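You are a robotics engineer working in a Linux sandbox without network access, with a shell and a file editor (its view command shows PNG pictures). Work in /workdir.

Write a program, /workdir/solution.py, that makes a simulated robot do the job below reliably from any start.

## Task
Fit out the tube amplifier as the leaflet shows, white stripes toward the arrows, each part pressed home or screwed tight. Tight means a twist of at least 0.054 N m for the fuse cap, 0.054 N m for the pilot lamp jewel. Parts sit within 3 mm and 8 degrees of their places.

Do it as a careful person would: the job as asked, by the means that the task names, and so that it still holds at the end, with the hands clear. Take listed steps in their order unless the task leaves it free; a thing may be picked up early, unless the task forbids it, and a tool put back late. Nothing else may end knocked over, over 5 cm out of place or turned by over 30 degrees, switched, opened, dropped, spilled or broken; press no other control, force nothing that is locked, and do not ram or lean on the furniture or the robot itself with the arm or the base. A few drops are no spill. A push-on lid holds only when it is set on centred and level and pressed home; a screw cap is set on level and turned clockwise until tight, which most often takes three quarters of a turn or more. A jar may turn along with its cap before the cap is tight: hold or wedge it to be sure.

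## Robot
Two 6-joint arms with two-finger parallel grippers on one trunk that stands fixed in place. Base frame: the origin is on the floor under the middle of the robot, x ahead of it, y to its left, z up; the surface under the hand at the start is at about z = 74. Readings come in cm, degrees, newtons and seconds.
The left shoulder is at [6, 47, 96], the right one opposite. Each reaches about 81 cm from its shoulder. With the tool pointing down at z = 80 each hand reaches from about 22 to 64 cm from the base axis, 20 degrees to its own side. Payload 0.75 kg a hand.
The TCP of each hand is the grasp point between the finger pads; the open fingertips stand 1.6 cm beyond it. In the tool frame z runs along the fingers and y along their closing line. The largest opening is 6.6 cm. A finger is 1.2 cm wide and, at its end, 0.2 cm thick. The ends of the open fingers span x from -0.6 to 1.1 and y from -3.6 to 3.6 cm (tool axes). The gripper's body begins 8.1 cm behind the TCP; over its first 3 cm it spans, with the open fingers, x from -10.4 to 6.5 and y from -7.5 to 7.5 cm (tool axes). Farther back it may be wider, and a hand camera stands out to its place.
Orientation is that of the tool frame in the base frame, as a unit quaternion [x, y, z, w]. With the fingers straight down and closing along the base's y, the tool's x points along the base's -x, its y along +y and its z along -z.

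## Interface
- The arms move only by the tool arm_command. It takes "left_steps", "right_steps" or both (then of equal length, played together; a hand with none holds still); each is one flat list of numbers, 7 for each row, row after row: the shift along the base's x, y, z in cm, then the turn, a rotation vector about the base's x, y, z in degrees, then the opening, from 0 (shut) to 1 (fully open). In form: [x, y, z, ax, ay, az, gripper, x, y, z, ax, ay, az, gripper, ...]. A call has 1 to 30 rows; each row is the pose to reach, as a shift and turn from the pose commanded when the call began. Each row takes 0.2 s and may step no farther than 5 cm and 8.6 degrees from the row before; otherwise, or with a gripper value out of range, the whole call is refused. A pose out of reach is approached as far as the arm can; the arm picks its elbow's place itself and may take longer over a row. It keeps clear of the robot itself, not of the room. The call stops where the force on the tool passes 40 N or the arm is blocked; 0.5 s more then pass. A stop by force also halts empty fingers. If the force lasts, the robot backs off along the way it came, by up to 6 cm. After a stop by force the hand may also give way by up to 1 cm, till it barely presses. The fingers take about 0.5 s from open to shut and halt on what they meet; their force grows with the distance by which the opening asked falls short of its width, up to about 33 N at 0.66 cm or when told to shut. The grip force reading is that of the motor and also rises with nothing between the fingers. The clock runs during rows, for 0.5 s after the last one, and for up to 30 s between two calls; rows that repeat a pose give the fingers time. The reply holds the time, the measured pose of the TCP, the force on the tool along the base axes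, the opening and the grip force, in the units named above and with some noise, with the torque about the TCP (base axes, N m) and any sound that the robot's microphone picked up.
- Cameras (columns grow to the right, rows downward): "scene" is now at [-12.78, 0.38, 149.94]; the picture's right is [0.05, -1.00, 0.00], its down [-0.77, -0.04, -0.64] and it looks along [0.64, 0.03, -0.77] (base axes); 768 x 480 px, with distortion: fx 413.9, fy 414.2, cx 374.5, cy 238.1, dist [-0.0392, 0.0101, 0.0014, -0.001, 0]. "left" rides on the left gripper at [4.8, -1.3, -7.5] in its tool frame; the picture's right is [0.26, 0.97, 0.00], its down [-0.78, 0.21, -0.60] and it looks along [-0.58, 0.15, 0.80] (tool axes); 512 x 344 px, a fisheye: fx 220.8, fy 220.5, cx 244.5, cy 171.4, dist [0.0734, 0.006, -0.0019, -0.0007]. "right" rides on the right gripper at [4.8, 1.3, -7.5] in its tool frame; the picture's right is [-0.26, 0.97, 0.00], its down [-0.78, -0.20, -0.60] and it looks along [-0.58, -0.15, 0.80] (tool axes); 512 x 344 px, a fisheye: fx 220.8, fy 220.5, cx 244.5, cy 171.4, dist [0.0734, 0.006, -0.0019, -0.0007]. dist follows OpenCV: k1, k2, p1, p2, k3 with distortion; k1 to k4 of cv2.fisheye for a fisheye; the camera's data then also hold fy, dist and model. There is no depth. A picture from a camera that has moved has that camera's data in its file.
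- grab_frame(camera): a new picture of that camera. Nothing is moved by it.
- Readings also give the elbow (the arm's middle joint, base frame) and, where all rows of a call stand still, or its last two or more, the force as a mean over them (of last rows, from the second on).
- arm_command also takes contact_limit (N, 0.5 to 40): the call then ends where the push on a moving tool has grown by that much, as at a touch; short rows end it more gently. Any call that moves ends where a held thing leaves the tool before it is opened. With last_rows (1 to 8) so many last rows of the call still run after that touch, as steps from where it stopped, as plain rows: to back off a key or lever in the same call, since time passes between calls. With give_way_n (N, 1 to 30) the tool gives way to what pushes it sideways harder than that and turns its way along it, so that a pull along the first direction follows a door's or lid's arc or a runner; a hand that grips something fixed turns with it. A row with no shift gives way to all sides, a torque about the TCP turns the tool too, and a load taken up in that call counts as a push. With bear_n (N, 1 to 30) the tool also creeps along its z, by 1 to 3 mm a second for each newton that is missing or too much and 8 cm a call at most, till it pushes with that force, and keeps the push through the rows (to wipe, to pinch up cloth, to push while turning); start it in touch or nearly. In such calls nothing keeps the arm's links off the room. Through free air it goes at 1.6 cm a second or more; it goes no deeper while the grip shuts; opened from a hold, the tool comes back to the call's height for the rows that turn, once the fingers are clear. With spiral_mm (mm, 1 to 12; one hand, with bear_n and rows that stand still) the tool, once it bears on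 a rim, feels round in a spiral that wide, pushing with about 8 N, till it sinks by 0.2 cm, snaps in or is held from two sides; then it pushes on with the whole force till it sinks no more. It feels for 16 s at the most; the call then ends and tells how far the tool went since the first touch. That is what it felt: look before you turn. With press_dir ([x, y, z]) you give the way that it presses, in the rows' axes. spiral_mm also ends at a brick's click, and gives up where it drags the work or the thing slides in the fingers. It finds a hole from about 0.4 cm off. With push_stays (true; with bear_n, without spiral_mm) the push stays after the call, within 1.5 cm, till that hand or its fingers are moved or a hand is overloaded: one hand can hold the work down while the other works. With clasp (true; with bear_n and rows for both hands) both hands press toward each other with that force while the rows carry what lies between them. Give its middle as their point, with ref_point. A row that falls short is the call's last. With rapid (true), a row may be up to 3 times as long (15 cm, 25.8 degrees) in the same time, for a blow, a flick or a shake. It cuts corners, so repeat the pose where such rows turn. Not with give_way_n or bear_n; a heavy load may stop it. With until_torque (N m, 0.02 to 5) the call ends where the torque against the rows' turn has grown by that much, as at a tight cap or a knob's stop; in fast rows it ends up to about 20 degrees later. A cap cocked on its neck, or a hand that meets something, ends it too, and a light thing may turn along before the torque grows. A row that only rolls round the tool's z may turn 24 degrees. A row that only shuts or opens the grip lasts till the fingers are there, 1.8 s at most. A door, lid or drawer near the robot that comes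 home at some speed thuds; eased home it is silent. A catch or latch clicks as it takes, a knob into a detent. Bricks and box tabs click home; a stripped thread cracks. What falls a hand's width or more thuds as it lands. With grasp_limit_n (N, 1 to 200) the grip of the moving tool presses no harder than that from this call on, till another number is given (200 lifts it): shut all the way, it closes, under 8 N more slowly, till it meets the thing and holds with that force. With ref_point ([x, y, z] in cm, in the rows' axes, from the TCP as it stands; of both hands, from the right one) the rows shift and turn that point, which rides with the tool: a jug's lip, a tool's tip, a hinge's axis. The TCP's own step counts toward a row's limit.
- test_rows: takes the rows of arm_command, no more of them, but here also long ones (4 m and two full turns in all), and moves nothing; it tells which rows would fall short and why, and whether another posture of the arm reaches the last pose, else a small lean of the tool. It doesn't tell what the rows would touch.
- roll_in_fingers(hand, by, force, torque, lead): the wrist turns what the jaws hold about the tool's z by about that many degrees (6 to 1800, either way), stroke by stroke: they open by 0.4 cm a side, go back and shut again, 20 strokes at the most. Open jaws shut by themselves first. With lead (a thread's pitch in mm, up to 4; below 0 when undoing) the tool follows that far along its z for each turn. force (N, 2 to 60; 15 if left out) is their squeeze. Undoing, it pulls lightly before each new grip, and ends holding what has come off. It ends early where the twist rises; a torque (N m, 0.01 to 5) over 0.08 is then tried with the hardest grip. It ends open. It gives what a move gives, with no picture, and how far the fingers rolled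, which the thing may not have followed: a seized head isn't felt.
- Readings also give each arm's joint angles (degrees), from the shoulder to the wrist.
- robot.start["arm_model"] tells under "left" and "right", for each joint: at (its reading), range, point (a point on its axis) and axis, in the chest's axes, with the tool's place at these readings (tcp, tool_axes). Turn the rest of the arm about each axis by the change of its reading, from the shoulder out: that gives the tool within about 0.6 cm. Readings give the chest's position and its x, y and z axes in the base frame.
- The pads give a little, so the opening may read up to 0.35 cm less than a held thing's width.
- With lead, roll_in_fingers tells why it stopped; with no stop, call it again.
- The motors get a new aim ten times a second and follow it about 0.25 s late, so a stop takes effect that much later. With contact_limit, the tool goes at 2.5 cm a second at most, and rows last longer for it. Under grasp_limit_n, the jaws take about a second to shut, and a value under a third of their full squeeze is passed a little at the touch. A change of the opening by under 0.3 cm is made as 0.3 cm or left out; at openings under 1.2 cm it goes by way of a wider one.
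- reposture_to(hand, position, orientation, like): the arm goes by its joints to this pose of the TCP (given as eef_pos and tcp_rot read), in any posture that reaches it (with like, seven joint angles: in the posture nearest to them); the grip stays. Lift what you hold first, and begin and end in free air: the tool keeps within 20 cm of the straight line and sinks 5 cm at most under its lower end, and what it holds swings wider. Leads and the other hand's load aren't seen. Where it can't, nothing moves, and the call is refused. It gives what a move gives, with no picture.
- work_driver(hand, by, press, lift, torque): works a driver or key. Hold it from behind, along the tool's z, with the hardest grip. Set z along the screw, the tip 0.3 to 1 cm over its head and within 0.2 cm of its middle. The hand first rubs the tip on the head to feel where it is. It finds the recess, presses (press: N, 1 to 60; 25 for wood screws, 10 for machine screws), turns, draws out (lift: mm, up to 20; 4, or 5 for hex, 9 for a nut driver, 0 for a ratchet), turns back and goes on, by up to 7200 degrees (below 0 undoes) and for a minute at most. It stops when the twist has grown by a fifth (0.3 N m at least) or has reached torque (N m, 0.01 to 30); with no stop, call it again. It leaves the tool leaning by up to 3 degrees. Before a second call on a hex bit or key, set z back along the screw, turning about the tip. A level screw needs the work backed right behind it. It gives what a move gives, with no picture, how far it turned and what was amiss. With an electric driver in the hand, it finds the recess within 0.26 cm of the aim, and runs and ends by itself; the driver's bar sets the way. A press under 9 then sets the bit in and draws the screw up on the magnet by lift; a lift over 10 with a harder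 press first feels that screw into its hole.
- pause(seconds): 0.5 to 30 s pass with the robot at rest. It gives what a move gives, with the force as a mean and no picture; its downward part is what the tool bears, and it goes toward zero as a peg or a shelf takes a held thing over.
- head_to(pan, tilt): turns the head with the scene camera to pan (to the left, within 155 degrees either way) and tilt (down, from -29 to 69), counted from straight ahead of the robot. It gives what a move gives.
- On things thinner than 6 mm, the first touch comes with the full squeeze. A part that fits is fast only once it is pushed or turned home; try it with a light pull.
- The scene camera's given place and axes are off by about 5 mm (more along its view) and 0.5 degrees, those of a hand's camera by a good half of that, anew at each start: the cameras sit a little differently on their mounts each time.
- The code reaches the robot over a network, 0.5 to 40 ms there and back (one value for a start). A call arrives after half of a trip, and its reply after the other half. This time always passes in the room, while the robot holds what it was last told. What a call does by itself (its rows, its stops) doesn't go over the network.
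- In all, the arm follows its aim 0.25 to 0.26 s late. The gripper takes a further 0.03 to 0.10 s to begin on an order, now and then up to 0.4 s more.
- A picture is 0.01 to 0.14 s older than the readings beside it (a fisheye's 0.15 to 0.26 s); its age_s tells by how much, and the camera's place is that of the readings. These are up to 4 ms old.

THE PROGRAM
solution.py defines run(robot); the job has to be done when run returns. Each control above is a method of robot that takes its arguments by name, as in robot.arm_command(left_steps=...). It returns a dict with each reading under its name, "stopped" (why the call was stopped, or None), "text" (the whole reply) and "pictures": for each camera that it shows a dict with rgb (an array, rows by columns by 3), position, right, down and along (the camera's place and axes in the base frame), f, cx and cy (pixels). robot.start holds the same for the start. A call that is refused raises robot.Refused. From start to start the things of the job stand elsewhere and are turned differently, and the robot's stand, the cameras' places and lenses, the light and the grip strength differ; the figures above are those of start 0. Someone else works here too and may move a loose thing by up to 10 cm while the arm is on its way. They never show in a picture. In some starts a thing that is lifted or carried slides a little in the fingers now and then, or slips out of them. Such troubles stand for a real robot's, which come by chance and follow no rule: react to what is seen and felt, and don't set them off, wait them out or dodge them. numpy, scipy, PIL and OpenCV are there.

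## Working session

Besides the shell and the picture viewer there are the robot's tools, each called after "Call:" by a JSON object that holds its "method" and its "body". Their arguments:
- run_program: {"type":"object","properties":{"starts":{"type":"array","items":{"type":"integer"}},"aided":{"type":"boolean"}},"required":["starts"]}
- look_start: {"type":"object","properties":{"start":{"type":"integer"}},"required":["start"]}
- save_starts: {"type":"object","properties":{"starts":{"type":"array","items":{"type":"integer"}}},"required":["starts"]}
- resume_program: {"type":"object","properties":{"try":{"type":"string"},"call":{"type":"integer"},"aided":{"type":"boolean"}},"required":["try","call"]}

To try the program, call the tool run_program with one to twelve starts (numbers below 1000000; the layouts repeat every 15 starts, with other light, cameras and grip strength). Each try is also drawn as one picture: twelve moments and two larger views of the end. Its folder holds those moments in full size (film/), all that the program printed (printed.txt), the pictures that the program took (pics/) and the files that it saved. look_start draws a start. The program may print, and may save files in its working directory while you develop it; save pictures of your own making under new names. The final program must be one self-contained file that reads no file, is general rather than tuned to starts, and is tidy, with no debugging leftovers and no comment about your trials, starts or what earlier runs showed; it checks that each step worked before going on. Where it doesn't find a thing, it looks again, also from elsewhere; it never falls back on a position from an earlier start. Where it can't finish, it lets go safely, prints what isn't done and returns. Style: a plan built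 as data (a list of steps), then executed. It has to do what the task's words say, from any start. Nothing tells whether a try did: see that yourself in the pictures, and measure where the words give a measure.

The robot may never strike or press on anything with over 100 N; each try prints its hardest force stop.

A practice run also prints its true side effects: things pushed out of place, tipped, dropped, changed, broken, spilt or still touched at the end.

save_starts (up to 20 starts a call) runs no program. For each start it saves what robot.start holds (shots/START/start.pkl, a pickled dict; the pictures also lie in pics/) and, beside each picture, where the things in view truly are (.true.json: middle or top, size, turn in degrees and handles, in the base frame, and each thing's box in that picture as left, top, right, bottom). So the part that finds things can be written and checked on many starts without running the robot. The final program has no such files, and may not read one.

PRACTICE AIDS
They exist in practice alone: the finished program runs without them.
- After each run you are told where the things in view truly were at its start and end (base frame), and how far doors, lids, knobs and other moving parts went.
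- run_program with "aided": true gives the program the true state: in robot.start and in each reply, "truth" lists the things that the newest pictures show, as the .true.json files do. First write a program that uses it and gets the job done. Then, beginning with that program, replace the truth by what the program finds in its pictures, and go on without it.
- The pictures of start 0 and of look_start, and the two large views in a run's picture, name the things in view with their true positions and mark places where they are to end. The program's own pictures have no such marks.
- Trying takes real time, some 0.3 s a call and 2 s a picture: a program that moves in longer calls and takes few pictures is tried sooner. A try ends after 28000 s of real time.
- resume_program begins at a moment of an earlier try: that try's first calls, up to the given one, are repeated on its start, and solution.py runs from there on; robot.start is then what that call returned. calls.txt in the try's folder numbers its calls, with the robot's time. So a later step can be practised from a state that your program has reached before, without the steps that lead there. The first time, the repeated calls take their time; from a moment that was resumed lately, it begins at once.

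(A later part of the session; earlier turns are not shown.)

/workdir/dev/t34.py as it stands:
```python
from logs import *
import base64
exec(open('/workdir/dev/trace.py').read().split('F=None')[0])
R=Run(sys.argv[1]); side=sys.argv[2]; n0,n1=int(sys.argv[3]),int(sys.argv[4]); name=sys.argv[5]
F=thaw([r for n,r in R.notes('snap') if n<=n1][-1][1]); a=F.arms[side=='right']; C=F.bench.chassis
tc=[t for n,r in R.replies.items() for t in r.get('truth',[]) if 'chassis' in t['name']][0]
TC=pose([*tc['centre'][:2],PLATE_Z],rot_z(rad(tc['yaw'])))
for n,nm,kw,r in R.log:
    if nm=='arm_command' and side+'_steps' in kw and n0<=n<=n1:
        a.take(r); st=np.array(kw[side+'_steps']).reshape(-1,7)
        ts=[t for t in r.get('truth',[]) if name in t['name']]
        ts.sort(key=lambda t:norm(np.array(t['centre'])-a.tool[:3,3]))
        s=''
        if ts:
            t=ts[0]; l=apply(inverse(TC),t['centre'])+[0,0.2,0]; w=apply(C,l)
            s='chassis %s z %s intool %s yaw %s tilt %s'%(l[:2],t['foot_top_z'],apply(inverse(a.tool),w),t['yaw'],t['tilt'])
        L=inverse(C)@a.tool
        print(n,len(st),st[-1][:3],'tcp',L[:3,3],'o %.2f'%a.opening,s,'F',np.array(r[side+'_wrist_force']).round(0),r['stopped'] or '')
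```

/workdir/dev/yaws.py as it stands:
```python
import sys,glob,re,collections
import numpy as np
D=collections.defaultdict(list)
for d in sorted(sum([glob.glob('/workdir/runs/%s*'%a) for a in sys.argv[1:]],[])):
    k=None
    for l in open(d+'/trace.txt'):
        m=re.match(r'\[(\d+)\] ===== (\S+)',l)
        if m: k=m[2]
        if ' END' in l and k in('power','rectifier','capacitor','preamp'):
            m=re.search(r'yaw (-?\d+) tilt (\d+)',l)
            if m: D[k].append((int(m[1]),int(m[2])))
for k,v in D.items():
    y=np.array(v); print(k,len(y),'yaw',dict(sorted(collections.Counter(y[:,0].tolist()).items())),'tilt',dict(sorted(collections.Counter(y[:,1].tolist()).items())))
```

Call:
{"method": "run_program", "body": {"starts": [86,87,88,89,90,91,92,93], "aided": true}}

```text
start 86: the program ran to its end; ended at 1639 s after 1011 calls; force stops 0; side effects: none; picture: runs/035_start86/film.png
truly, at the start (base frame, cm): amplifier chassis middle [55.0, -2.1, 80.1], turned -91.0 degrees; power tube middle [62.1, 37.1, 80.2], turned -76.0 degrees; power tube middle [61.4, 30.7, 80.2], turned -131.0 degrees; power tube middle [60.8, 24.3, 80.2], turned -96.0 degrees; power tube middle [56.1, 37.7, 80.2], turned -41.0 degrees; rectifier tube middle [59.1, -36.2, 81.0], turned -107.0 degrees; plug-in capacitor middle [58.2, -29.4, 79.2], turned -52.0 degrees; plug-in capacitor middle [59.9, -42.3, 79.2], turned -132.0 degrees; preamp tube middle [55.5, 31.3, 78.3], turned -116.0 degrees; tube shield middle [33.4, 16.8, 77.1], turned -115.0 degrees; control knob middle [34.0, -24.1, 75.0], turned -55.0 degrees; preamp tube middle [54.8, 25.0, 78.3], turned -56.0 degrees; tube shield middle [34.1, 29.9, 77.1], turned -77.0 degrees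; control knob middle [27.3, -20.1, 75.0], turned -103.0 degrees; preamp tube middle [49.2, 25.5, 78.3], turned -86.0 degrees; tube shield middle [32.0, 22.4, 77.1], turned -75.0 degrees
truly, at the end (base frame, cm): amplifier chassis middle [55.0, -2.1, 80.1], turned -91.0 degrees; power tube middle [56.0, 6.6, 85.3], turned -89.0 degrees; power tube middle [55.8, -5.0, 85.3], turned -92.0 degrees; power tube middle [55.9, 0.8, 85.3], turned -90.0 degrees; power tube middle [56.1, 12.4, 85.3], turned -93.0 degrees; rectifier tube middle [55.6, -10.8, 86.0], turned -92.0 degrees; plug-in capacitor middle [50.3, -14.2, 84.3], turned -90.0 degrees; plug-in capacitor middle [55.6, -16.6, 84.3], turned -92.0 degrees; tube shield middle [50.4, -2.0, 82.8], turned 30.0 degrees; control knob middle [46.0, -4.4, 80.9], turned 151.0 degrees; tube shield middle [50.7, 9.6, 82.8], turned 64.0 degrees; control knob middle [45.7, -16.4, 80.9], turned 120.0 degrees; tube shield middle [50.6, 3.8, 82.8], turned 75.0 degrees; control knob middle [45.8, -10.4, 80.9], turned 90.0 degrees; fuse cap middle [50.3, -7.8, 82.1], turned 101.0 degrees; pilot lamp jewel middle [46.2, 13.1, 81.0], turned -156.0 degrees
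All parts are fitted.
real time 1911, cpu 54, calls 1011

start 87: the program ran to its end; ended at 1625 s after 1002 calls; force stops 0; side effects: none; picture: runs/035_start87/film.png
truly, at the start (base frame, cm): amplifier chassis middle [46.8, -1.3, 80.1], turned -96.0 degrees; power tube middle [58.4, 40.6, 80.2], turned -69.0 degrees; power tube middle [58.5, 34.2, 80.2], turned -124.0 degrees; power tube middle [58.7, 27.8, 80.2], turned -89.0 degrees; power tube middle [52.4, 40.5, 80.2], turned -34.0 degrees; rectifier tube middle [65.6, -33.4, 81.0], turned -123.0 degrees; plug-in capacitor middle [66.6, -26.6, 79.2], turned -68.0 degrees; plug-in capacitor middle [64.7, -39.5, 79.2], turned -148.0 degrees; preamp tube middle [52.5, 34.1, 78.3], turned -109.0 degrees; tube shield middle [37.1, 23.4, 77.1], turned -67.0 degrees; control knob middle [52.1, -26.2, 75.0], turned -105.0 degrees; preamp tube middle [52.7, 27.7, 78.3], turned -49.0 degrees; tube shield middle [28.6, 21.1, 77.1], turned -91.0 degrees; control knob middle [38.8, -24.2, 75.0], turned -74.0 degrees; preamp tube middle [47.1, 27.5, 78.3], turned -79.0 degrees; tube shield middle [53.1, 21.2, 77.1], turned -73.0 degrees
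truly, at the end (base frame, cm): amplifier chassis middle [46.8, -1.3, 80.1], turned -96.0 degrees; power tube middle [48.6, 7.3, 85.3], turned -99.0 degrees; power tube middle [47.3, -4.3, 85.3], turned -96.0 degrees; power tube middle [47.9, 1.5, 85.3], turned -99.0 degrees; power tube middle [49.2, 13.0, 85.3], turned -95.0 degrees; rectifier tube middle [46.7, -10.0, 86.0], turned -97.0 degrees; plug-in capacitor middle [40.9, -12.9, 84.3], turned -97.0 degrees; plug-in capacitor middle [46.2, -15.8, 84.3], turned -96.0 degrees; tube shield middle [42.3, -0.8, 82.8], turned 86.0 degrees; control knob middle [37.0, -8.8, 80.9], turned 37.0 degrees; tube shield middle [42.9, 5.0, 82.8], turned 70.0 degrees; control knob middle [36.3, -14.7, 80.9], turned 152.0 degrees; tube shield middle [43.5, 10.7, 82.8], turned -55.0 degrees; control knob middle [37.6, -2.8, 80.9], turned 146.0 degrees; fuse cap middle [41.6, -6.5, 82.1], turned 123.0 degrees; pilot lamp jewel middle [39.3, 14.6, 81.0], turned 125.0 degrees
All parts are fitted.
real time 1974, cpu 59, calls 1002

start 88: the program ran to its end; ended at 1641 s after 1038 calls; force stops 0; side effects: none; picture: runs/035_start88/film.png
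truly, at the start (base frame, cm): amplifier chassis middle [52.2, -1.7, 80.1], turned -87.0 degrees; power tube middle [61.5, 42.1, 80.2], turned -63.0 degrees; power tube middle [62.3, 35.8, 80.2], turned -118.0 degrees; power tube middle [63.1, 29.4, 80.2], turned -83.0 degrees; power tube middle [55.5, 41.4, 80.2], turned -28.0 degrees; rectifier tube middle [65.7, -33.7, 81.0], turned -129.0 degrees; plug-in capacitor middle [67.3, -27.1, 79.2], turned -74.0 degrees; plug-in capacitor middle [64.2, -39.8, 79.2], turned -154.0 degrees; preamp tube middle [56.3, 35.0, 78.3], turned -103.0 degrees; tube shield middle [36.1, 21.0, 77.1], turned -101.0 degrees; control knob middle [34.4, -13.9, 75.0], turned -113.0 degrees; preamp tube middle [57.1, 28.7, 78.3], turned -43.0 degrees; tube shield middle [39.1, 27.5, 77.1], turned -106.0 degrees; control knob middle [50.3, -36.2, 75.0], turned -54.0 degrees; preamp tube middle [51.6, 28.0, 78.3], turned -73.0 degrees; tube shield middle [30.9, 24.5, 77.1], turned -124.0 degrees
truly, at the end (base frame, cm): amplifier chassis middle [52.2, -1.7, 80.1], turned -87.0 degrees; power tube middle [52.6, 7.0, 85.3], turned -85.0 degrees; power tube middle [53.2, -4.6, 85.3], turned -89.0 degrees; power tube middle [52.9, 1.2, 85.3], turned -86.0 degrees; power tube middle [52.3, 12.8, 85.3], turned -88.0 degrees; rectifier tube middle [53.5, -10.4, 86.0], turned -88.0 degrees; plug-in capacitor middle [48.0, -14.2, 84.3], turned -88.0 degrees; plug-in capacitor middle [53.8, -16.2, 84.3], turned -87.0 degrees; tube shield middle [47.3, 3.8, 82.8], turned 137.0 degrees; control knob middle [43.7, -10.7, 80.9], turned -6.0 degrees; tube shield middle [47.6, -2.0, 82.8], turned 103.0 degrees; control knob middle [43.4, -4.7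, 80.9], turned 111.0 degrees; tube shield middle [47.0, 9.6, 82.8], turned 115.0 degrees; control knob middle [44.0, -16.7, 80.9], turned 25.0 degrees; fuse cap middle [47.9, -7.8, 82.1], turned -179.0 degrees; pilot lamp jewel middle [42.2, 12.7, 81.0], turned 167.0 degrees
All parts are fitted.
real time 1909, cpu 54, calls 1038

start 89: the program ran to its end; ended at 1622 s after 997 calls; force stops 2, the hardest at 42 N; side effects: none; picture: runs/035_start89/film.png
truly, at the start (base frame, cm): amplifier chassis middle [55.9, -2.4, 80.1], turned -86.0 degrees; power tube middle [69.0, 37.8, 80.2], turned -92.0 degrees; power tube middle [66.5, 31.8, 80.2], turned -147.0 degrees; power tube middle [64.1, 25.9, 80.2], turned -112.0 degrees; power tube middle [63.4, 40.0, 80.2], turned -57.0 degrees; rectifier tube middle [65.0, -36.1, 81.0], turned -109.0 degrees; plug-in capacitor middle [64.2, -29.4, 79.2], turned -54.0 degrees; plug-in capacitor middle [65.6, -42.3, 79.2], turned -134.0 degrees; preamp tube middle [61.0, 34.1, 78.3], turned -132.0 degrees; tube shield middle [32.1, 17.9, 77.1], turned -63.0 degrees; control knob middle [35.0, -13.4, 75.0], turned -63.0 degrees; preamp tube middle [58.6, 28.2, 78.3], turned -72.0 degrees; tube shield middle [35.4, 24.5, 77.1], turned -62.0 degrees; control knob middle [33.0, -26.6, 75.0], turned -55.0 degrees; preamp tube middle [53.4, 30.3, 78.3], turned -102.0 degrees; tube shield middle [41.3, 29.8, 77.1], turned -65.0 degrees
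truly, at the end (base frame, cm): amplifier chassis middle [55.9, -2.4, 80.1], turned -86.0 degrees; power tube middle [56.5, 0.6, 85.3], turned -87.0 degrees; power tube middle [55.6, 12.2, 85.3], turned -87.0 degrees; power tube middle [56.0, 6.4, 85.3], turned -85.0 degrees; power tube middle [56.9, -5.2, 85.3], turned -86.0 degrees; rectifier tube middle [57.4, -11.0, 86.0], turned -86.0 degrees; plug-in capacitor middle [52.2, -14.9, 84.3], turned -86.0 degrees; plug-in capacitor middle [57.9, -16.8, 84.3], turned -87.0 degrees; tube shield middle [51.3, -2.7, 82.8], turned 78.0 degrees; control knob middle [47.1, -5.5, 80.9], turned 145.0 degrees; tube shield middle [50.9, 3.1, 82.8], turned 94.0 degrees; control knob middle [47.6, -11.5, 80.9], turned 137.0 degrees; tube shield middle [50.4, 8.8, 82.8], turned 101.0 degrees; control knob middle [48.0, -17.5, 80.9], turned 143.0 degrees; fuse cap middle [51.8, -8.5, 82.1], turned 31.0 degrees; pilot lamp jewel middle [45.6, 11.9, 81.0], turned 116.0 degrees
All parts are fitted.
real time 1900, cpu 49, calls 997

start 90: the program ran to its end; ended at 1711 s after 1036 calls; force stops 0; side effects: none; picture: runs/035_start90/film.png
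truly, at the start (base frame, cm): amplifier chassis middle [47.4, 8.9, 80.1], turned -89.0 degrees; power tube middle [66.8, 47.5, 80.2], turned -79.0 degrees; power tube middle [65.8, 41.1, 80.2], turned -134.0 degrees; power tube middle [64.9, 34.8, 80.2], turned -99.0 degrees; power tube middle [60.8, 48.4, 80.2], turned -44.0 degrees; rectifier tube middle [69.7, -23.5, 81.0], turned -111.0 degrees; plug-in capacitor middle [69.3, -16.7, 79.2], turned -56.0 degrees; plug-in capacitor middle [70.1, -29.7, 79.2], turned -136.0 degrees; preamp tube middle [59.9, 42.0, 78.3], turned -119.0 degrees; tube shield middle [28.8, 26.9, 77.1], turned -113.0 degrees; control knob middle [34.4, -13.6, 75.0], turned -103.0 degrees; preamp tube middle [58.9, 35.7, 78.3], turned -59.0 degrees; tube shield middle [46.5, 42.5, 77.1], turned -65.0 degrees; control knob middle [53.8, -27.0, 75.0], turned -65.0 degrees; preamp tube middle [53.4, 36.5, 78.3], turned -89.0 degrees; tube shield middle [42.9, 31.2, 77.1], turned -113.0 degrees
truly, at the end (base frame, cm): amplifier chassis middle [47.4, 8.9, 80.1], turned -89.0 degrees; power tube middle [48.2, 11.8, 85.3], turned -89.0 degrees; power tube middle [48.0, 23.4, 85.3], turned -89.0 degrees; power tube middle [48.1, 17.6, 85.3], turned -88.0 degrees; power tube middle [48.3, 6.0, 85.3], turned -87.0 degrees; rectifier tube middle [48.4, 0.2, 86.0], turned -88.0 degrees; plug-in capacitor middle [43.0, -3.3, 84.3], turned -91.0 degrees; plug-in capacitor middle [48.5, -5.6, 84.3], turned -90.0 degrees; tube shield middle [42.7, 14.7, 82.8], turned 128.0 degrees; control knob middle [38.6, 0.3, 80.9], turned -8.0 degrees; tube shield middle [42.8, 8.9, 82.8], turned 135.0 degrees; control knob middle [38.6, -5.7, 80.9],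 turned 78.0 degrees; tube shield middle [42.7, 20.4, 82.8], turned 4.0 degrees; control knob middle [38.5, 6.3, 80.9], turned 76.0 degrees; fuse cap middle [42.9, 3.1, 82.1], turned 84.0 degrees; pilot lamp jewel middle [38.0, 23.8, 81.0], turned 151.0 degrees
All parts are fitted.
real time 2072, cpu 53, calls 1036

start 91: the program ran to its end; ended at 2148 s after 1422 calls; force stops 0; side effects: none; picture: runs/035_start91/film.png
truly, at the start (base frame, cm): amplifier chassis middle [55.1, 1.3, 80.1], turned -90.0 degrees; power tube middle [62.0, 37.1, 80.2], turned -69.0 degrees; power tube middle [62.1, 30.7, 80.2], turned -124.0 degrees; power tube middle [62.3, 24.3, 80.2], turned -89.0 degrees; power tube middle [56.0, 36.9, 80.2], turned -34.0 degrees; rectifier tube middle [66.6, -35.0, 81.0], turned -120.0 degrees; plug-in capacitor middle [67.2, -28.2, 79.2], turned -65.0 degrees; plug-in capacitor middle [66.0, -41.1, 79.2], turned -145.0 degrees; preamp tube middle [56.1, 30.5, 78.3], turned -109.0 degrees; tube shield middle [32.3, 12.0, 77.1], turned -125.0 degrees; control knob middle [34.2, -19.8, 75.0], turned -114.0 degrees; preamp tube middle [56.3, 24.1, 78.3], turned -49.0 degrees; tube shield middle [35.6, 20.4, 77.1], turned -74.0 degrees; control knob middle [52.9, -32.1, 75.0], turned -124.0 degrees; preamp tube middle [50.7, 24.0, 78.3], turned -79.0 degrees; tube shield middle [29.8, 25.0, 77.1], turned -98.0 degrees
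truly, at the end (base frame, cm): amplifier chassis middle [55.1, 1.3, 80.1], turned -90.0 degrees; power tube middle [55.9, 10.0, 85.3], turned -90.0 degrees; power tube middle [56.0, -1.6, 85.3], turned -90.0 degrees; power tube middle [55.9, 15.8, 85.3], turned -90.0 degrees; power tube middle [55.9, 4.2, 85.3], turned -91.0 degrees; rectifier tube middle [56.0, -7.4, 86.0], turned -89.0 degrees; plug-in capacitor middle [50.7, -10.9, 84.3], turned -90.0 degrees; plug-in capacitor middle [56.0, -13.2, 84.3], turned -91.0 degrees; tube shield middle [50.5, 1.3, 82.8], turned 23.0 degrees; control knob middle [46.2, -13.2, 80.9], turned 11.0 degrees; tube shield middle [50.5, 7.1, 82.8], turned 76.0 degrees; control knob middle [46.2, -1.2, 80.9], turned 52.0 degrees; tube shield middle [50.5, 12.9, 82.8], turned 130.0 degrees; control knob middle [46.2, -7.2, 80.9], turned 24.0 degrees; fuse cap middle [50.6, -4.5, 82.1], turned 126.0 degrees; pilot lamp jewel middle [45.9, 16.3, 81.0], turned 120.0 degrees
fit: the power tube does not find its seat
All parts are fitted.
real time 2536, cpu 64, calls 1422

start 92: the program ran to its end; ended at 1833 s after 1160 calls; force stops 0; side effects: none; picture: runs/035_start92/film.png
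truly, at the start (base frame, cm): amplifier chassis middle [55.7, 9.6, 80.1], turned -84.0 degrees; power tube middle [65.2, 48.9, 80.2], turned -90.0 degrees; power tube middle [63.0, 42.9, 80.2], turned -145.0 degrees; power tube middle [60.8, 36.9, 80.2], turned -110.0 degrees; power tube middle [59.6, 51.0, 80.2], turned -55.0 degrees; rectifier tube middle [67.1, -25.9, 81.0], turned -124.0 degrees; plug-in capacitor middle [68.2, -19.2, 79.2], turned -69.0 degrees; plug-in capacitor middle [66.1, -32.0, 79.2], turned -149.0 degrees; preamp tube middle [57.4, 45.0, 78.3], turned -130.0 degrees; tube shield middle [31.3, 26.9, 77.1], turned -89.0 degrees; control knob middle [29.6, -8.5, 75.0], turned -93.0 degrees; preamp tube middle [55.2, 38.9, 78.3], turned -70.0 degrees; tube shield middle [37.3, 33.5, 77.1], turned -96.0 degrees; control knob middle [28.7, -15.3, 75.0], turned -65.0 degrees; preamp tube middle [49.9, 40.8, 78.3], turned -100.0 degrees; tube shield middle [32.2, 44.4, 77.1], turned -59.0 degrees
truly, at the end (base frame, cm): amplifier chassis middle [55.7, 9.6, 80.1], turned -84.0 degrees; power tube middle [56.8, 6.8, 85.3], turned -83.0 degrees; power tube middle [55.0, 24.1, 85.3], turned -85.0 degrees; power tube middle [55.6, 18.3, 85.3], turned -84.0 degrees; power tube middle [56.2, 12.5, 85.3], turned -83.0 degrees; rectifier tube middle [57.4, 1.0, 86.0], turned -80.0 degrees; plug-in capacitor middle [52.4, -3.0, 84.3], turned -82.0 degrees; plug-in capacitor middle [58.1, -4.8, 84.3], turned -84.0 degrees; tube shield middle [51.1, 9.1, 82.8], turned 147.0 degrees; control knob middle [47.0, 6.2, 80.9], turned 29.0 degrees; tube shield middle [50.5, 14.9, 82.8], turned 137.0 degrees; control knob middle [48.2, -5.8, 80.9], turned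 61.0 degrees; tube shield middle [49.9, 20.7, 82.8], turned 158.0 degrees; control knob middle [47.6, 0.2, 80.9], turned 38.0 degrees; fuse cap middle [51.7, 3.3, 82.1], turned 169.0 degrees; pilot lamp jewel middle [45.0, 23.6, 81.0], turned -173.0 degrees
All parts are fitted.
real time 2171, cpu 52, calls 1160

start 93: the program ran to its end; ended at 1475 s after 914 calls; force stops 0; side effects: none; picture: runs/035_start93/film.png
truly, at the start (base frame, cm): amplifier chassis middle [50.4, -0.7, 80.1], turned -77.0 degrees; power tube middle [59.4, 40.9, 80.2], turned -73.0 degrees; power tube middle [59.0, 34.5, 80.2], turned -128.0 degrees; power tube middle [58.7, 28.1, 80.2], turned -93.0 degrees; power tube middle [53.4, 41.3, 80.2], turned -38.0 degrees; rectifier tube middle [58.9, -32.6, 81.0], turned -120.0 degrees; plug-in capacitor middle [59.4, -25.8, 79.2], turned -65.0 degrees; plug-in capacitor middle [58.3, -38.7, 79.2], turned -145.0 degrees; preamp tube middle [53.1, 34.9, 78.3], turned -113.0 degrees; tube shield middle [30.5, 19.2, 77.1], turned -59.0 degrees; control knob middle [29.0, -13.0, 75.0], turned -74.0 degrees; preamp tube middle [52.7, 28.5, 78.3], turned -53.0 degrees; tube shield middle [39.2, 25.5, 77.1], turned -85.0 degrees; control knob middle [38.5, -27.4, 75.0], turned -88.0 degrees; preamp tube middle [47.1, 28.8, 78.3], turned -83.0 degrees; tube shield middle [30.8, 34.4, 77.1], turned -74.0 degrees
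truly, at the end (base frame, cm): amplifier chassis middle [50.4, -0.7, 80.1], turned -77.0 degrees; power tube middle [49.2, 8.0, 85.3], turned -77.0 degrees; power tube middle [51.8, -3.3, 85.3], turned -77.0 degrees; power tube middle [50.5, 2.3, 85.3], turned -75.0 degrees; power tube middle [47.9, 13.6, 85.3], turned -76.0 degrees; rectifier tube middle [53.1, -9.0, 86.0], turned -76.0 degrees; plug-in capacitor middle [48.8, -13.6, 84.3], turned -77.0 degrees; plug-in capacitor middle [54.3, -14.7, 84.3], turned -77.0 degrees; tube shield middle [44.6, 3.9, 82.8], turned -169.0 degrees; control knob middle [42.2, -5.1, 80.9], turned 65.0 degrees; tube shield middle [45.9, -1.7, 82.8], turned 142.0 degrees; control knob middle [43.5, -11.0, 80.9], turned 43.0 degrees; tube shield middle [43.3, 9.6, 82.8], turned 159.0 degrees; control knob middle [44.9, -16.8, 80.9], turned 60.0 degrees; fuse cap middle [47.2, -7.4, 82.1], turned 60.0 degrees; pilot lamp jewel middle [38.1, 11.9, 81.0], turned 148.0 degrees
All parts are fitted.
real time 1700, cpu 55, calls 914
```

```bash
cd /workdir; cp -r src dev/src_035; python3 dev/sum.py 035 | cut -c1-520; python3 dev/yaws.py 035
```

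```text
035_start86 pow@86 h3; cap@279 h1w; pre@357w; pre@406 h1; fusC@472 s19; jew@774 s13; kno@917 p2; kno@983 !All parts are fitted. !real time 1911, cpu 54, calls 1011;
035_start87 pow@96w; cap@265 p2; pre@376 h2 p3w; fusC@469 s16; jew@767 s10w; kno@973 !All parts are fitted. !real time 1974, cpu 59, calls 1002;
035_start88 pow@42 h1; cap@246 h2ww; cap@326 p2 tilt5; fusC@503 s17; jew@797 s9w; kno@1002 !All parts are fitted. !real time 1909, cpu 54, calls 1038;
035_start89 pow@42TB; cap@258 p2w; fusC@418 s17; shi@612 p2 <[655] the force on the tool passed> <[657] the force on the tool passed>; jew@752 s10; kno@957 !All parts are fitted. !real time 1900, cpu 49, calls 997;
035_start90 cap@244 p2; fus@275 h2; pre@322ww; fusC@443 s31; jew@807 s9; kno@1000 !All parts are fitted. !real time 2072, cpu 53, calls 1036;
035_start91 pow@95 h19 p2wwwwwwww !fit: the power tube does not find its seatBwwww; cap@546 h1 p2; fusC@776 h2 s26wwww; jew@1135 h4 s11wwww; kno@1390 p2 !All parts are fitted. !real time 2536, cpu 64, calls 1422;
035_start92 rec@171w yaw4; fusC@405 h2 s46; jew@928 s10; kno@1126 !All parts are fitted. !real time 2171, cpu 52, calls 1160;
035_start93 cap@206 p2; fusC@418 s16; jew@694 s9; kno@880 !All parts are fitted. !real time 1700, cpu 55, calls 914;
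power 32 yaw {-3: 2, -2: 2, -1: 6, 0: 10, 1: 8, 2: 4} tilt {0: 32}
rectifier 8 yaw {-1: 3, 0: 1, 1: 3, 4: 1} tilt {0: 8}
capacitor 16 yaw {-2: 1, -1: 5, 0: 8, 1: 2} tilt {0: 2, 1: 3, 2: 7, 3: 3, 5: 1}
preamp 24 yaw {-3: 2, -2: 2, -1: 4, 0: 9, 1: 4, 2: 3} tilt {0: 24}
```

```bash
cd /workdir; grep -B75 -A8 "does not find its seat" runs/035_start91/trace.txt | grep -v stripe | cut -c1-175 | head -64
```

```text
[42] survey 19 [55.07  1.09] [('shield', [32.4, 12.0]), ('shield', [29.9, 24.9]), ('shield', [35.8, 20.3]), ('knob', [45.6, -35.1]), ('knob', [52.9, -32.5]), ('knob', [34.2, -
[42] ===== power tube (2.8999999999999986, 1.0)
[58] choose left [62.39 30.35 74.8 ] cost 1.4 h 8.3 lean 42 head -78 turn 34 sure 10.8 views 5 
[60]  locate 1 True 0.46 [62.39 30.35] TRUE d [-0.14 -0.3   0.  ] yaw -34 tilt 0
[62]  locate 1 True 0.45 [62.4  30.34] TRUE d [-0.15 -0.31  0.  ] yaw -34 tilt 0
[62]  locate 2 True 0.46 [62.39 30.34] TRUE d [-0.15 -0.31  0.  ] yaw -34 tilt 0
[65]  lower h -0.43 off [-0.2   0.07] rot [ 0.2  0.6 -0.2] F [-14.8, 1.2, 2.1]
[68]  took opening 2.89 of 3.10 pad off [ 0.    0.03 -0.1 ]
[71]  view fits 0.57 0.56  moved [ 0.03  0.08 -0.21] marks None at [2.83 0.95 3.71] yaw 1.9 tilt [ 0.2 -0.5] TRUE d [-0.03 -0.25 -0.11] yaw 2 tilt 0
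[73]  view fits 0.54 0.54  moved [ 0.    0.1  -0.21] marks None at [2.82 0.87 3.08] yaw -0.1 tilt [0.5 0.6] TRUE d [ 0.08 -0.17 -0.08] yaw 0 tilt 1
[90]  lower h 0.20 off [0.02 0.15] rot [1.2 1.3 0.1] F [-4.0, 2.9, 6.0]
   [91] heard: snap
[92]  pressed [2.7  0.93 0.28] yaw -0.1 tilt [1.3 1.2] ['snap']
[95]  END fit 0.50 [0.02 0.01 0.08] tilt 0.3 marks None TRUE d [ 0.  -0.1  0. ] yaw 0 tilt 0
[95] ===== power tube (-2.9000000000000004, 1.0)
[95] choose left [62.49 23.93 74.8 ] cost 0.3 h 6.5 lean 30 head -42 turn -1 sure 18.9 views 0 
[97]  locate 1 True 0.52 [62.56 24.04] TRUE d [-0.05 -0.27  0.  ] yaw 1 tilt 0
[99]  locate 1 True 0.44 [62.69 23.92] TRUE d [-0.17 -0.41  0.  ] yaw 1 tilt 0
[99]  locate 2 True 0.44 [62.59 24.03] TRUE d [-0.06 -0.3   0.  ] yaw 1 tilt 0
[101]  lower h -0.26 off [-0.14  0.08] rot [0.1 0.3 0. ] F [-7.1, 1.5, 3.9]
[103]  took opening 2.89 of 3.10 pad off [ 0.   -0.12 -0.16]
[106]  view fits 0.39 0.38  moved [ 0.21 -0.1   0.14] marks 14 at [-2.9   0.94  3.95] yaw -1.4 tilt [0.5 0.4] TRUE d [-0.2  -0.44 -1.65] yaw 2 tilt 1
[109]  view fits 0.42 0.41  moved [ 0.35 -0.14  0.15] marks 13 at [-2.8   1.22  3.12] yaw 1.3 tilt [-0.7 -1. ] TRUE d [-0.3  -0.62 -1.62] yaw 4 tilt 1
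[119]  lower h 1.75 off [0.07 0.01] rot [ 0.  -0.6  0.4] F [3.6, -1.8, 7.2]
[127]  view fits 0.35 0.46 0.36 0.48 0.37 0.47 own moved [ 0.6  -0.33  0.15] marks 14 at [-2.84  1.13  4.35] yaw -1.1 tilt [-1.8 -2.9] TRUE d [-0.26 -0.73 -1.75] yaw 2 tilt 3
[137]  lower h 1.77 off [ 0.15 -0.01] rot [-0.3 -1.   0.1] F [14.5, -10.0, 2.1]
[145]  view fits 0.32 0.43 0.32 0.42 0.31 0.40 own moved [ 0.79 -0.48  0.11] marks 19 at [-2.78  1.13  4.21] yaw -1.2 tilt [-1.4 -1.5] TRUE d [-0.32 -0.63 -1.61] yaw 3 tilt 2
[158]  lower h 1.84 off [0.01 0.07] rot [ 0.2 -0.4 -0.1] F [17.2, -13.1, 0.3]
[164]  view fits 0.27 0.31 0.31 0.29 own moved [-0.05 -0.24 -0.04] marks 19 at [-3.29  0.04  3.61] yaw -5.2 tilt [2.4 4. ] TRUE d [ 0.19  0.46 -1.61] yaw 4 tilt 5
[175]  lower h 1.46 off [ 0.11 -0.14] rot [ 0.5  0.  -0.3] F [4.2, -4.0, 17.4]
[179]  pressed [-2.75  1.1   1.7 ] yaw -0.3 tilt [ 0.6 -0.1] []
[184]  view fits 0.32 0.32  moved [ 0.21 -0.    0.1 ] marks 9 at [-3.14  1.2   3.05] yaw 12.1 tilt [1.2 0.8] TRUE d [ 0.44  0.2  -1.75] yaw 8 tilt 17
[193]  lower h 1.56 off [ 0.06 -0.11] rot [-1.  -0.4 -0.1] F [20.1, -17.6, 0.5]
[201]  view fits 0.28 0.31 0.27 0.31 0.30 0.32 own moved [ 0.12 -0.02  0.15] marks 18 at [-3.02  0.9   4.5 ] yaw 0.0 tilt [0.8 1.4] TRUE d [ 0.42  0.2  -1.8 ] yaw -4 tilt 19
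[208]  lower h 1.66 off [ 0.12 -0.12] rot [ 0.5 -0.1 -0.5] F [-1.8, 1.2, 10.2]
[213]  view fits 0.32 0.36  moved [-0.12  0.25  0.06] marks 16 at [-3.16  0.73  3.04] yaw -0.0 tilt [0.5 0.6] TRUE d [ 0.66  0.27 -1.74] yaw -5 tilt 20
[219]  lower h 1.59 off [0.15 0.04] rot [ 0.4 -0.  -0.1] F [-17.2, 12.4, 4.3]
[227]  view fits 0.28 0.33 0.30 0.29 0.30 0.33 own moved [-0.04  0.19  0.06] marks 16 at [-2.93  1.18  4.6 ] yaw 0.5 tilt [-0.  -0.5] TRUE d [ 0.53  0.12 -1.7 ] yaw -5 tilt 21
[233]  lower h 1.60 off [-0.   -0.04] rot [1.3 0.8 0.5] F [-17.7, 15.3, 6.5]
[238]  view fits 0.32 0.37  moved [ 0.11 -0.22  0.06] marks 13 at [-2.5   1.12  2.94] yaw -4.8 tilt [-2.7 -1.4] TRUE d [ 0.1  -0.02 -1.74] yaw -5 tilt 20
[251]  lower h 1.58 off [ 0.29 -0.04] rot [ 0.6 -0.2  0.6] F [4.0, -3.8, 8.6]
[260]  view fits 0.29 0.35 0.29 0.33 0.28 0.32 own moved [ 0.03  0.22 -0.02] marks 14 at [-3.33  0.96  4.32] yaw 4.0 tilt [ 2.8 -0. ] TRUE d [ 0.73  0.24 -1.62] yaw 0 tilt 17
[268]  lower h 1.47 off [0.09 0.  ] rot [-1.3 -1.4 -0.1] F [14.4, -11.4, 0.2]
[272]  pressed [-2.98  1.11  1.65] yaw 0.1 tilt [-1.3 -1.8] []
[276]  view fits 0.30 0.30  moved [-0.06  0.04  0.05] marks 14 at [-2.88  0.92  3.15] yaw -3.9 tilt [-0.4  0.8] TRUE d [ 0.38  0.28 -1.75] yaw -4 tilt 19
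[289]  lower h 1.57 off [ 0.15 -0.09] rot [-0.7 -1.6  0.9] F [17.9, -15.9, 1.2]
[297]  view fits 0.28 0.36 0.28 0.34 0.27 0.34 own moved [ 0.74 -0.61  0.09] marks 14 at [-2.29  1.78  4.56] yaw 1.7 tilt [-2.8 -4.1] TRUE d [-0.21 -0.48 -1.76] yaw -1 tilt 19
[305]  lower h 2.52 off [ 0.18 -0.11] rot [-0.2  0.3 -0.2] F [2.0, -1.4, 12.4]
[311]  view fits 0.30 0.31  moved [0.22 0.   0.07] marks 22 at [-3.45  0.55  3.14] yaw 2.0 tilt [2.5 1.8] TRUE d [ 0.55  0.25 -1.64] yaw -2 tilt 15
[322]  lower h 1.54 off [0.16 0.  ] rot [-1.2 -1.1  0.4] F [19.8, -15.3, 0.5]
[328]  view fits 0.25 0.38 0.32 0.25 own moved [ 0.27 -0.25  0.12] marks 16 at [-2.76  1.04  3.85] yaw -1.9 tilt [-2.  -0.8] TRUE d [ 0.16  0.06 -1.75] yaw -4 tilt 18
[334]  lower h 1.61 off [ 0.22 -0.19] rot [ 0.4 -0.2 -0.5] F [11.2, -8.6, 9.8]
fit: the power tube does not find its seat
[338] put back
[340]  view fits 0.30 0.31  moved [ 0.21 -0.1   0.01] marks 5 at [-23.12   7.34  -1.05] yaw 4.1 tilt [3.  1.4] TRUE d [ 0.52  0.16 -1.75] yaw 2 tilt 16
[343]  view fits 0.33 0.31  moved [ 0.09  0.05 -0.17] marks None at [-23.06   7.34  -2.2 ] yaw 1.2 tilt [0.4 0.5] TRUE d [ 0.46  0.16 -1.5 ] yaw 2 tilt 19
[348]  lower h 2.21 off [ 0.15 -0.01] rot [-0.3  0.  -0.2] F [-14.4, 4.3, 6.3]
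[355]  view fits 0.29 0.31 0.30 0.34 own moved [ 0.14 -0.02  0.07] marks 6 at [-22.84   7.38  -1.  ] yaw 3.8 tilt [0.1 0.1] TRUE d [ 0.34  0.02 -1.8 ] yaw 1 tilt 19
```

```bash
cd /workdir/dev; python3 t34.py 035_start91 left 101 121 power | cut -c1-190; cat t51.py; cat t40.py
```

```text
101 3 [ 0.04  0.03 -0.45] tcp [-23.17   7.19   2.46] o 4.28 chassis [-23.    7.4] z [74.8, 85.7] intool [0.69 0.01 1.75] yaw -89.0 tilt 0 F [-7.  2.  4.] 
102 3 [ 0.15 -0.09  0.1 ] tcp [-22.98   7.3    2.56] o 4.28 chassis [-23.    7.4] z [74.8, 85.7] intool [0.94 0.08 1.72] yaw -89.0 tilt 0 F [-6.  1.  4.] 
103 4 [0. 0. 0.] tcp [-22.98   7.32   2.55] o 2.89 chassis [-22.9   7.3] z [74.8, 85.7] intool [ 0.91 -0.07  1.62] yaw -88.0 tilt 0 F [-1.  0.  4.] 
104 9 [ 0.44 -0.14  5.83] tcp [-23.     7.29   5.59] o 2.89 chassis [-23.    7.3] z [76.3, 87.3] intool [1.71 0.01 2.92] yaw -87.0 tilt 0 F [-3.  0. -8.] 
105 21 [ -7.06 -19.66   2.8 ] tcp [-3.06  0.7  11.15] o 2.89 chassis [-3.1  0.7] z [81.9, 92.8] intool [1.7  0.03 2.88] yaw -88.0 tilt 1 F [ 6. -5.  5.] 
107 6 [-0.08 -0.11  2.  ] tcp [-3.18  0.65 10.48] o 2.89 chassis [-3.2  0.7] z [81.3, 92.2] intool [1.7  0.05 2.92] yaw -87.0 tilt 0 F [ 23. -18.  -0.] 
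108 3 [ 0.02 -0.02 -0.35] tcp [-3.14  0.75 10.34] o 2.89 chassis [-3.1  0.8] z [81.1, 92.1] intool [ 1.67 -0.    2.89] yaw -86.0 tilt 1 F [ 22. -18.  -0.] 
110 3 [-0.36  0.17 -3.33] tcp [-3.09  0.68 10.33] o 2.89 chassis [-3.   0.8] z [81.1, 92.0] intool [ 1.66 -0.01  3.  ] yaw -87.0 tilt 1 F [-3.  3.  6.] 
111 3 [-0.12  0.1  -0.65] tcp [-3.23  0.52  9.22] o 2.89 chassis [-3.1  0.7] z [79.8, 91.0] intool [ 1.52 -0.01  3.07] yaw -87.0 tilt 4 F [-2.  3.  3.] 
112 3 [ 0.23 -0.2   3.92] tcp [-3.28  0.45  9.88] o 2.89 chassis [-3.2  0.7] z [80.5, 91.8] intool [1.5  0.08 3.04] yaw -87.0 tilt 5 F [ 19. -16.  -4.] 
113 3 [ 0.21 -0.18  0.18] tcp [-3.24  0.48  9.97] o 2.89 chassis [-3.1  0.7] z [80.6, 91.8] intool [1.48 0.02 3.04] yaw -87.0 tilt 5 F [ 8. -8. -3.] 
114 3 [-0.05  0.05 -3.08] tcp [-3.08  0.65  9.47] o 2.89 chassis [-3.   0.8] z [80.2, 91.2] intool [1.58 0.01 2.99] yaw -87.0 tilt 3 F [-14.  14.  -2.] 
115 3 [-0.16  0.14 -0.13] tcp [-3.09  0.62  9.46] o 2.89 chassis [-3.   0.8] z [80.1, 91.2] intool [1.55 0.02 2.99] yaw -87.0 tilt 3 F [-13.  12.  -3.] 
116 3 [-0.03  0.02 -0.37] tcp [-3.12  0.62  9.46] o 2.89 chassis [-3.   0.8] z [80.1, 91.2] intool [1.53 0.01 3.  ] yaw -87.0 tilt 3 F [-15.  13.  -1.] 
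117 3 [-0.03  0.02 -0.35] tcp [-3.17  0.64  9.2 ] o 2.89 chassis [-3.1  0.8] z [79.9, 91.0] intool [1.58 0.03 3.02] yaw -87.0 tilt 3 F [0. 0. 4.] 
118 3 [-0.06 -0.01 -0.33] tcp [-3.18  0.64  9.19] o 2.89 chassis [-3.1  0.8] z [79.8, 91.0] intool [1.57 0.02 3.01] yaw -87.0 tilt 3 F [-13.  12.   1.] 
119 3 [-0.06 -0.02 -0.32] tcp [-3.17  0.65  9.17] o 2.89 chassis [-3.1  0.8] z [79.8, 91.0] intool [1.57 0.02 2.99] yaw -87.0 tilt 3 F [ 4. -2.  7.] 
120 3 [0.48 0.03 2.35] tcp [-3.17  0.65  9.19] o 2.89 chassis [-3.1  0.8] z [79.8, 91.0] intool [1.58 0.02 3.01] yaw -87.0 tilt 3 F [ 4. -3. -1.] 
121 5 [ 0.13 -0.1   2.46] tcp [-3.21  0.61  9.92] o 2.89 chassis [-3.1  0.8] z [80.6, 91.7] intool [1.5  0.03 2.97] yaw -87.0 tilt 3 F [-2.  1. -8.] 
from t40 import *
runs=[r for r in sorted(os.listdir('/workdir/runs')) if r[:3] in('027','032','031') and r!='032_start74']
C=[c for c in cases(FUSE,runs) if c.tilt<=2]
print(len(C))
def mk(r,cap,L,rg=None):
    return replace(FUSE,hull=[(r,0),(r,L)],rings=[(r,0),(r,cap),(r,L-cap),(r,L)],solids=[[(r,0),(r,cap)],[(r,L-cap),(r,L)]])
def ev(k,args=(.08,.08,.8)):
    E=[];S=[]
    for c in C:
        F,s=fit(c,*args,False,kind=k); E.append(err(c,F)); S.append(s)
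    E=np.array(E); return 'score %.3f'%np.mean(S),'med',np.median(E,0),'mad',1.5*np.median(abs(E-np.median(E,0)),0)
E=np.array([err(c,c.G) for c in C]); print('prior',E.mean(0),E.std(0))

import itertools
for r,cap,L in itertools.product((.26,.28,.3),(.5,.55,.6),(3.2,3.28)):
    print(r,cap,L,*ev(mk(r,cap,L)))
# in-hand variants, own view only
from logs import *
import lib,re
def cases(kind,runs):
    for run in runs:
        R=Run(run); txt=open(f'/workdir/runs/{run}/trace.txt').read()
        tr={int(m[1]):(np.array([float(x) for x in m[2].split()]),int(m[3])) for m in re.finditer(r'\[(\d+)\]  view .*TRUE d \[(.*?)\] yaw \S+ tilt (\d+)',txt)}
        hs={int(m[1]):float(m[2]) for m in re.finditer(r'\[(\d+)\] choose .* h (\S+) lean',txt)}
        ends=np.array([[float(x) for x in v.split()] for v in re.findall(r'END.*TRUE d \[(.*?)\]',txt)])
        bias=np.median(ends,0) if len(ends)>3 else np.array([0,-.15,0]); bias[2]=0
        v2=dict(R.notes('view2')); prior=None; lastn=-99
        locs=R.notes('locate'); shuts=[n for n,nm,kw,r in R.log if nm=='arm_command' and kw.get('grasp_limit_n')==200]
        for n,r in R.notes('view'):
            if r[0]!=kind.name or n not in tr: continue
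            m=v2[n][1][0][0] if n in v2 else n
            p=R.pic(m); W,T,C=r[1:4]; side=p.cam
            ln,lr=[l for l in locs if l[0]<n][-1]
            if ln>lastn:
                k=0; sh=[s for s in shuts if s>ln][0]; q=R.pic(ln)
                tool=q.tool@inverse(readpose(R.P[ln][3],side))@readpose(R.replies[sh],side)
                prior=inverse(tool)@lr[1]; prior[1,3]=0; prior[:3,:3]=rot_vec(np.cross(prior[:3,2],prior[:3,2]*[1,0,1]))@prior[:3,:3]
            lastn=n; k+=1
            t=R.truth(m,kind,W[:3,3]); t2=R.truth(n,kind,W[:3,3])
            true=W[:3,3]+C[:3,:3]@(tr[n][0]-bias)   # xy of the middle, z of the foot
            h=hs[max(x for x in hs if x<n)]; h=min(kind.grips,key=lambda g:abs(g-h))
            yield NS(run=run[:3]+run[-2:],n=n,k=k,p=p,G=p.tool@prior,true=true,tilt=tr[n][1],h=h,kind=kind)
def fit(c,ah,ax,tilt,hands=True,G=None,kind=None):
    p=c.p; guess=c.G if G is None else G
    across=p.tool[:3,1]; axis=guess[:3,2]; ahead=np.cross(across,axis); pivot=-c.h*axis
    fr=[np.r_[s,0,0,0] for s in (0.1*across,ah*ahead,ax*axis)]+[np.r_[np.cross(t,pivot),t] for t in (rad(tilt)*across,rad(.7)*ahead)]
    H=p.hands
    if not hands: p.hands=[]
    r=fit_part(kind or c.kind,guess,[p],fr); p.hands=H; return r[0],r[1]
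def err(c,Fr):
    across=c.p.tool[:3,1]; axis=c.G[:3,2]; B=np.array([across,np.cross(across,axis),axis])
    return B@(np.r_[apply(Fr,[0,0,c.kind.height/2])[:2],Fr[2,3]]-c.true)
def tl(Fr): return np.degrees(norm(Fr[:2,2]))
runs=[os.path.basename(d) for d in sorted(glob.glob('/workdir/runs/02[7-9]_*')+glob.glob('/workdir/runs/03[01]_*'))]
if __name__=='__main__':
  ims=[]
  for c in cases(FUSE,runs):
    out='%s %d #%d tilt %2d prior %s t%.0f'%(c.run,c.n,c.k,c.tilt,err(c,c.G),tl(c.G))
    for args in [(.08,.08,.8,False),(.08,.08,6,False),(.1,.4,6,False)]:
        Fr,s=fit(c,*args)
        out+=' | %.2f %s t%.0f'%(s,err(c,Fr),tl(Fr))
        if args==(.08,.08,6,False):
            p=c.p; H=p.hands; p.hands=[]; im=overlay(p,FUSE,Fr,3,100,both=True); p.hands=H; cv2.putText(im,'%s %d'%(c.run,c.n),(5,15),0,.5,(0,255,255)); ims.append(im)
    print(out)
  while len(ims)%5: ims.append(0*ims[0])
  cv2.imwrite('/workdir/v/a.png',np.vstack([np.hstack(ims[i:i+5]) for i in range(0,len(ims),5)]))
```

```bash
cd /workdir; ls; ls dev | head -100; wc -l src/*; cat build.sh; diff -r src dev/src_035 && echo same
```

```text
build.sh
dev
pics
runs
shots
solution.py
src
start0
v
aid.py
ba.pkl
ba.py
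ba2.pkl
band.py
benches.pkl
cal.pkl
cal.py
cal2.py
cal3.py
cam.py
ds.py
e1.py
e10.py
e11.py
e12.py
e13.py
e14.py
e15.py
e16.py
e17.py
e2.py
e3.py
e30.py
e31.py
e4.py
e5.py
e6.py
e7.py
e8.py
e9.py
go_on.py
harness.py
kin.py
lamp.pkl
lib.py
logs.py
mont.py
mosaic.py
sh.py
shape.pkl
shape.py
src_027
src_031
src_032
src_034
src_035
st.py
state.py
sum.py
sv.py
t1.py
t10.py
t11.py
t12.py
t13.py
t14.py
t15.py
t16.py
t17.py
t18.py
t19.py
t2.py
t20.py
t21.py
t22.py
t23.py
t24.py
t25.py
t3.py
t30.py
t31.py
t32.py
t33.py
t34.py
t35.py
t36.py
t37.py
t4.py
t40.py
t41.py
t42.py
t43.py
t44.py
t45.py
t46.py
t47.py
t48.py
t49.py
t5.py
t50.py
t51.py
t52.py
t53.py
t54.py
t55.py
t56.py
t57.py
t6.py
t7.py
  169 src/10_base.py
  151 src/20_chassis.py
  338 src/25_parts.py
  287 src/30_arm.py
   88 src/40_room.py
  166 src/50_bench.py
  185 src/60_planning.py
  477 src/70_fitter.py
   41 src/80_plan.py
 1902 total
#!/bin/bash
# usage: build.sh [experiment.py]  -> dev build ; build.sh final -> final
cd /workdir
if [ "$1" = final ]; then cat src/*.py > solution.py; else cat src/*.py "$@" dev/harness.py > solution.py; fi
cat src/*.py > dev/lib.py
python3 -c "import ast;ast.parse(open('solution.py').read())"
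same
```

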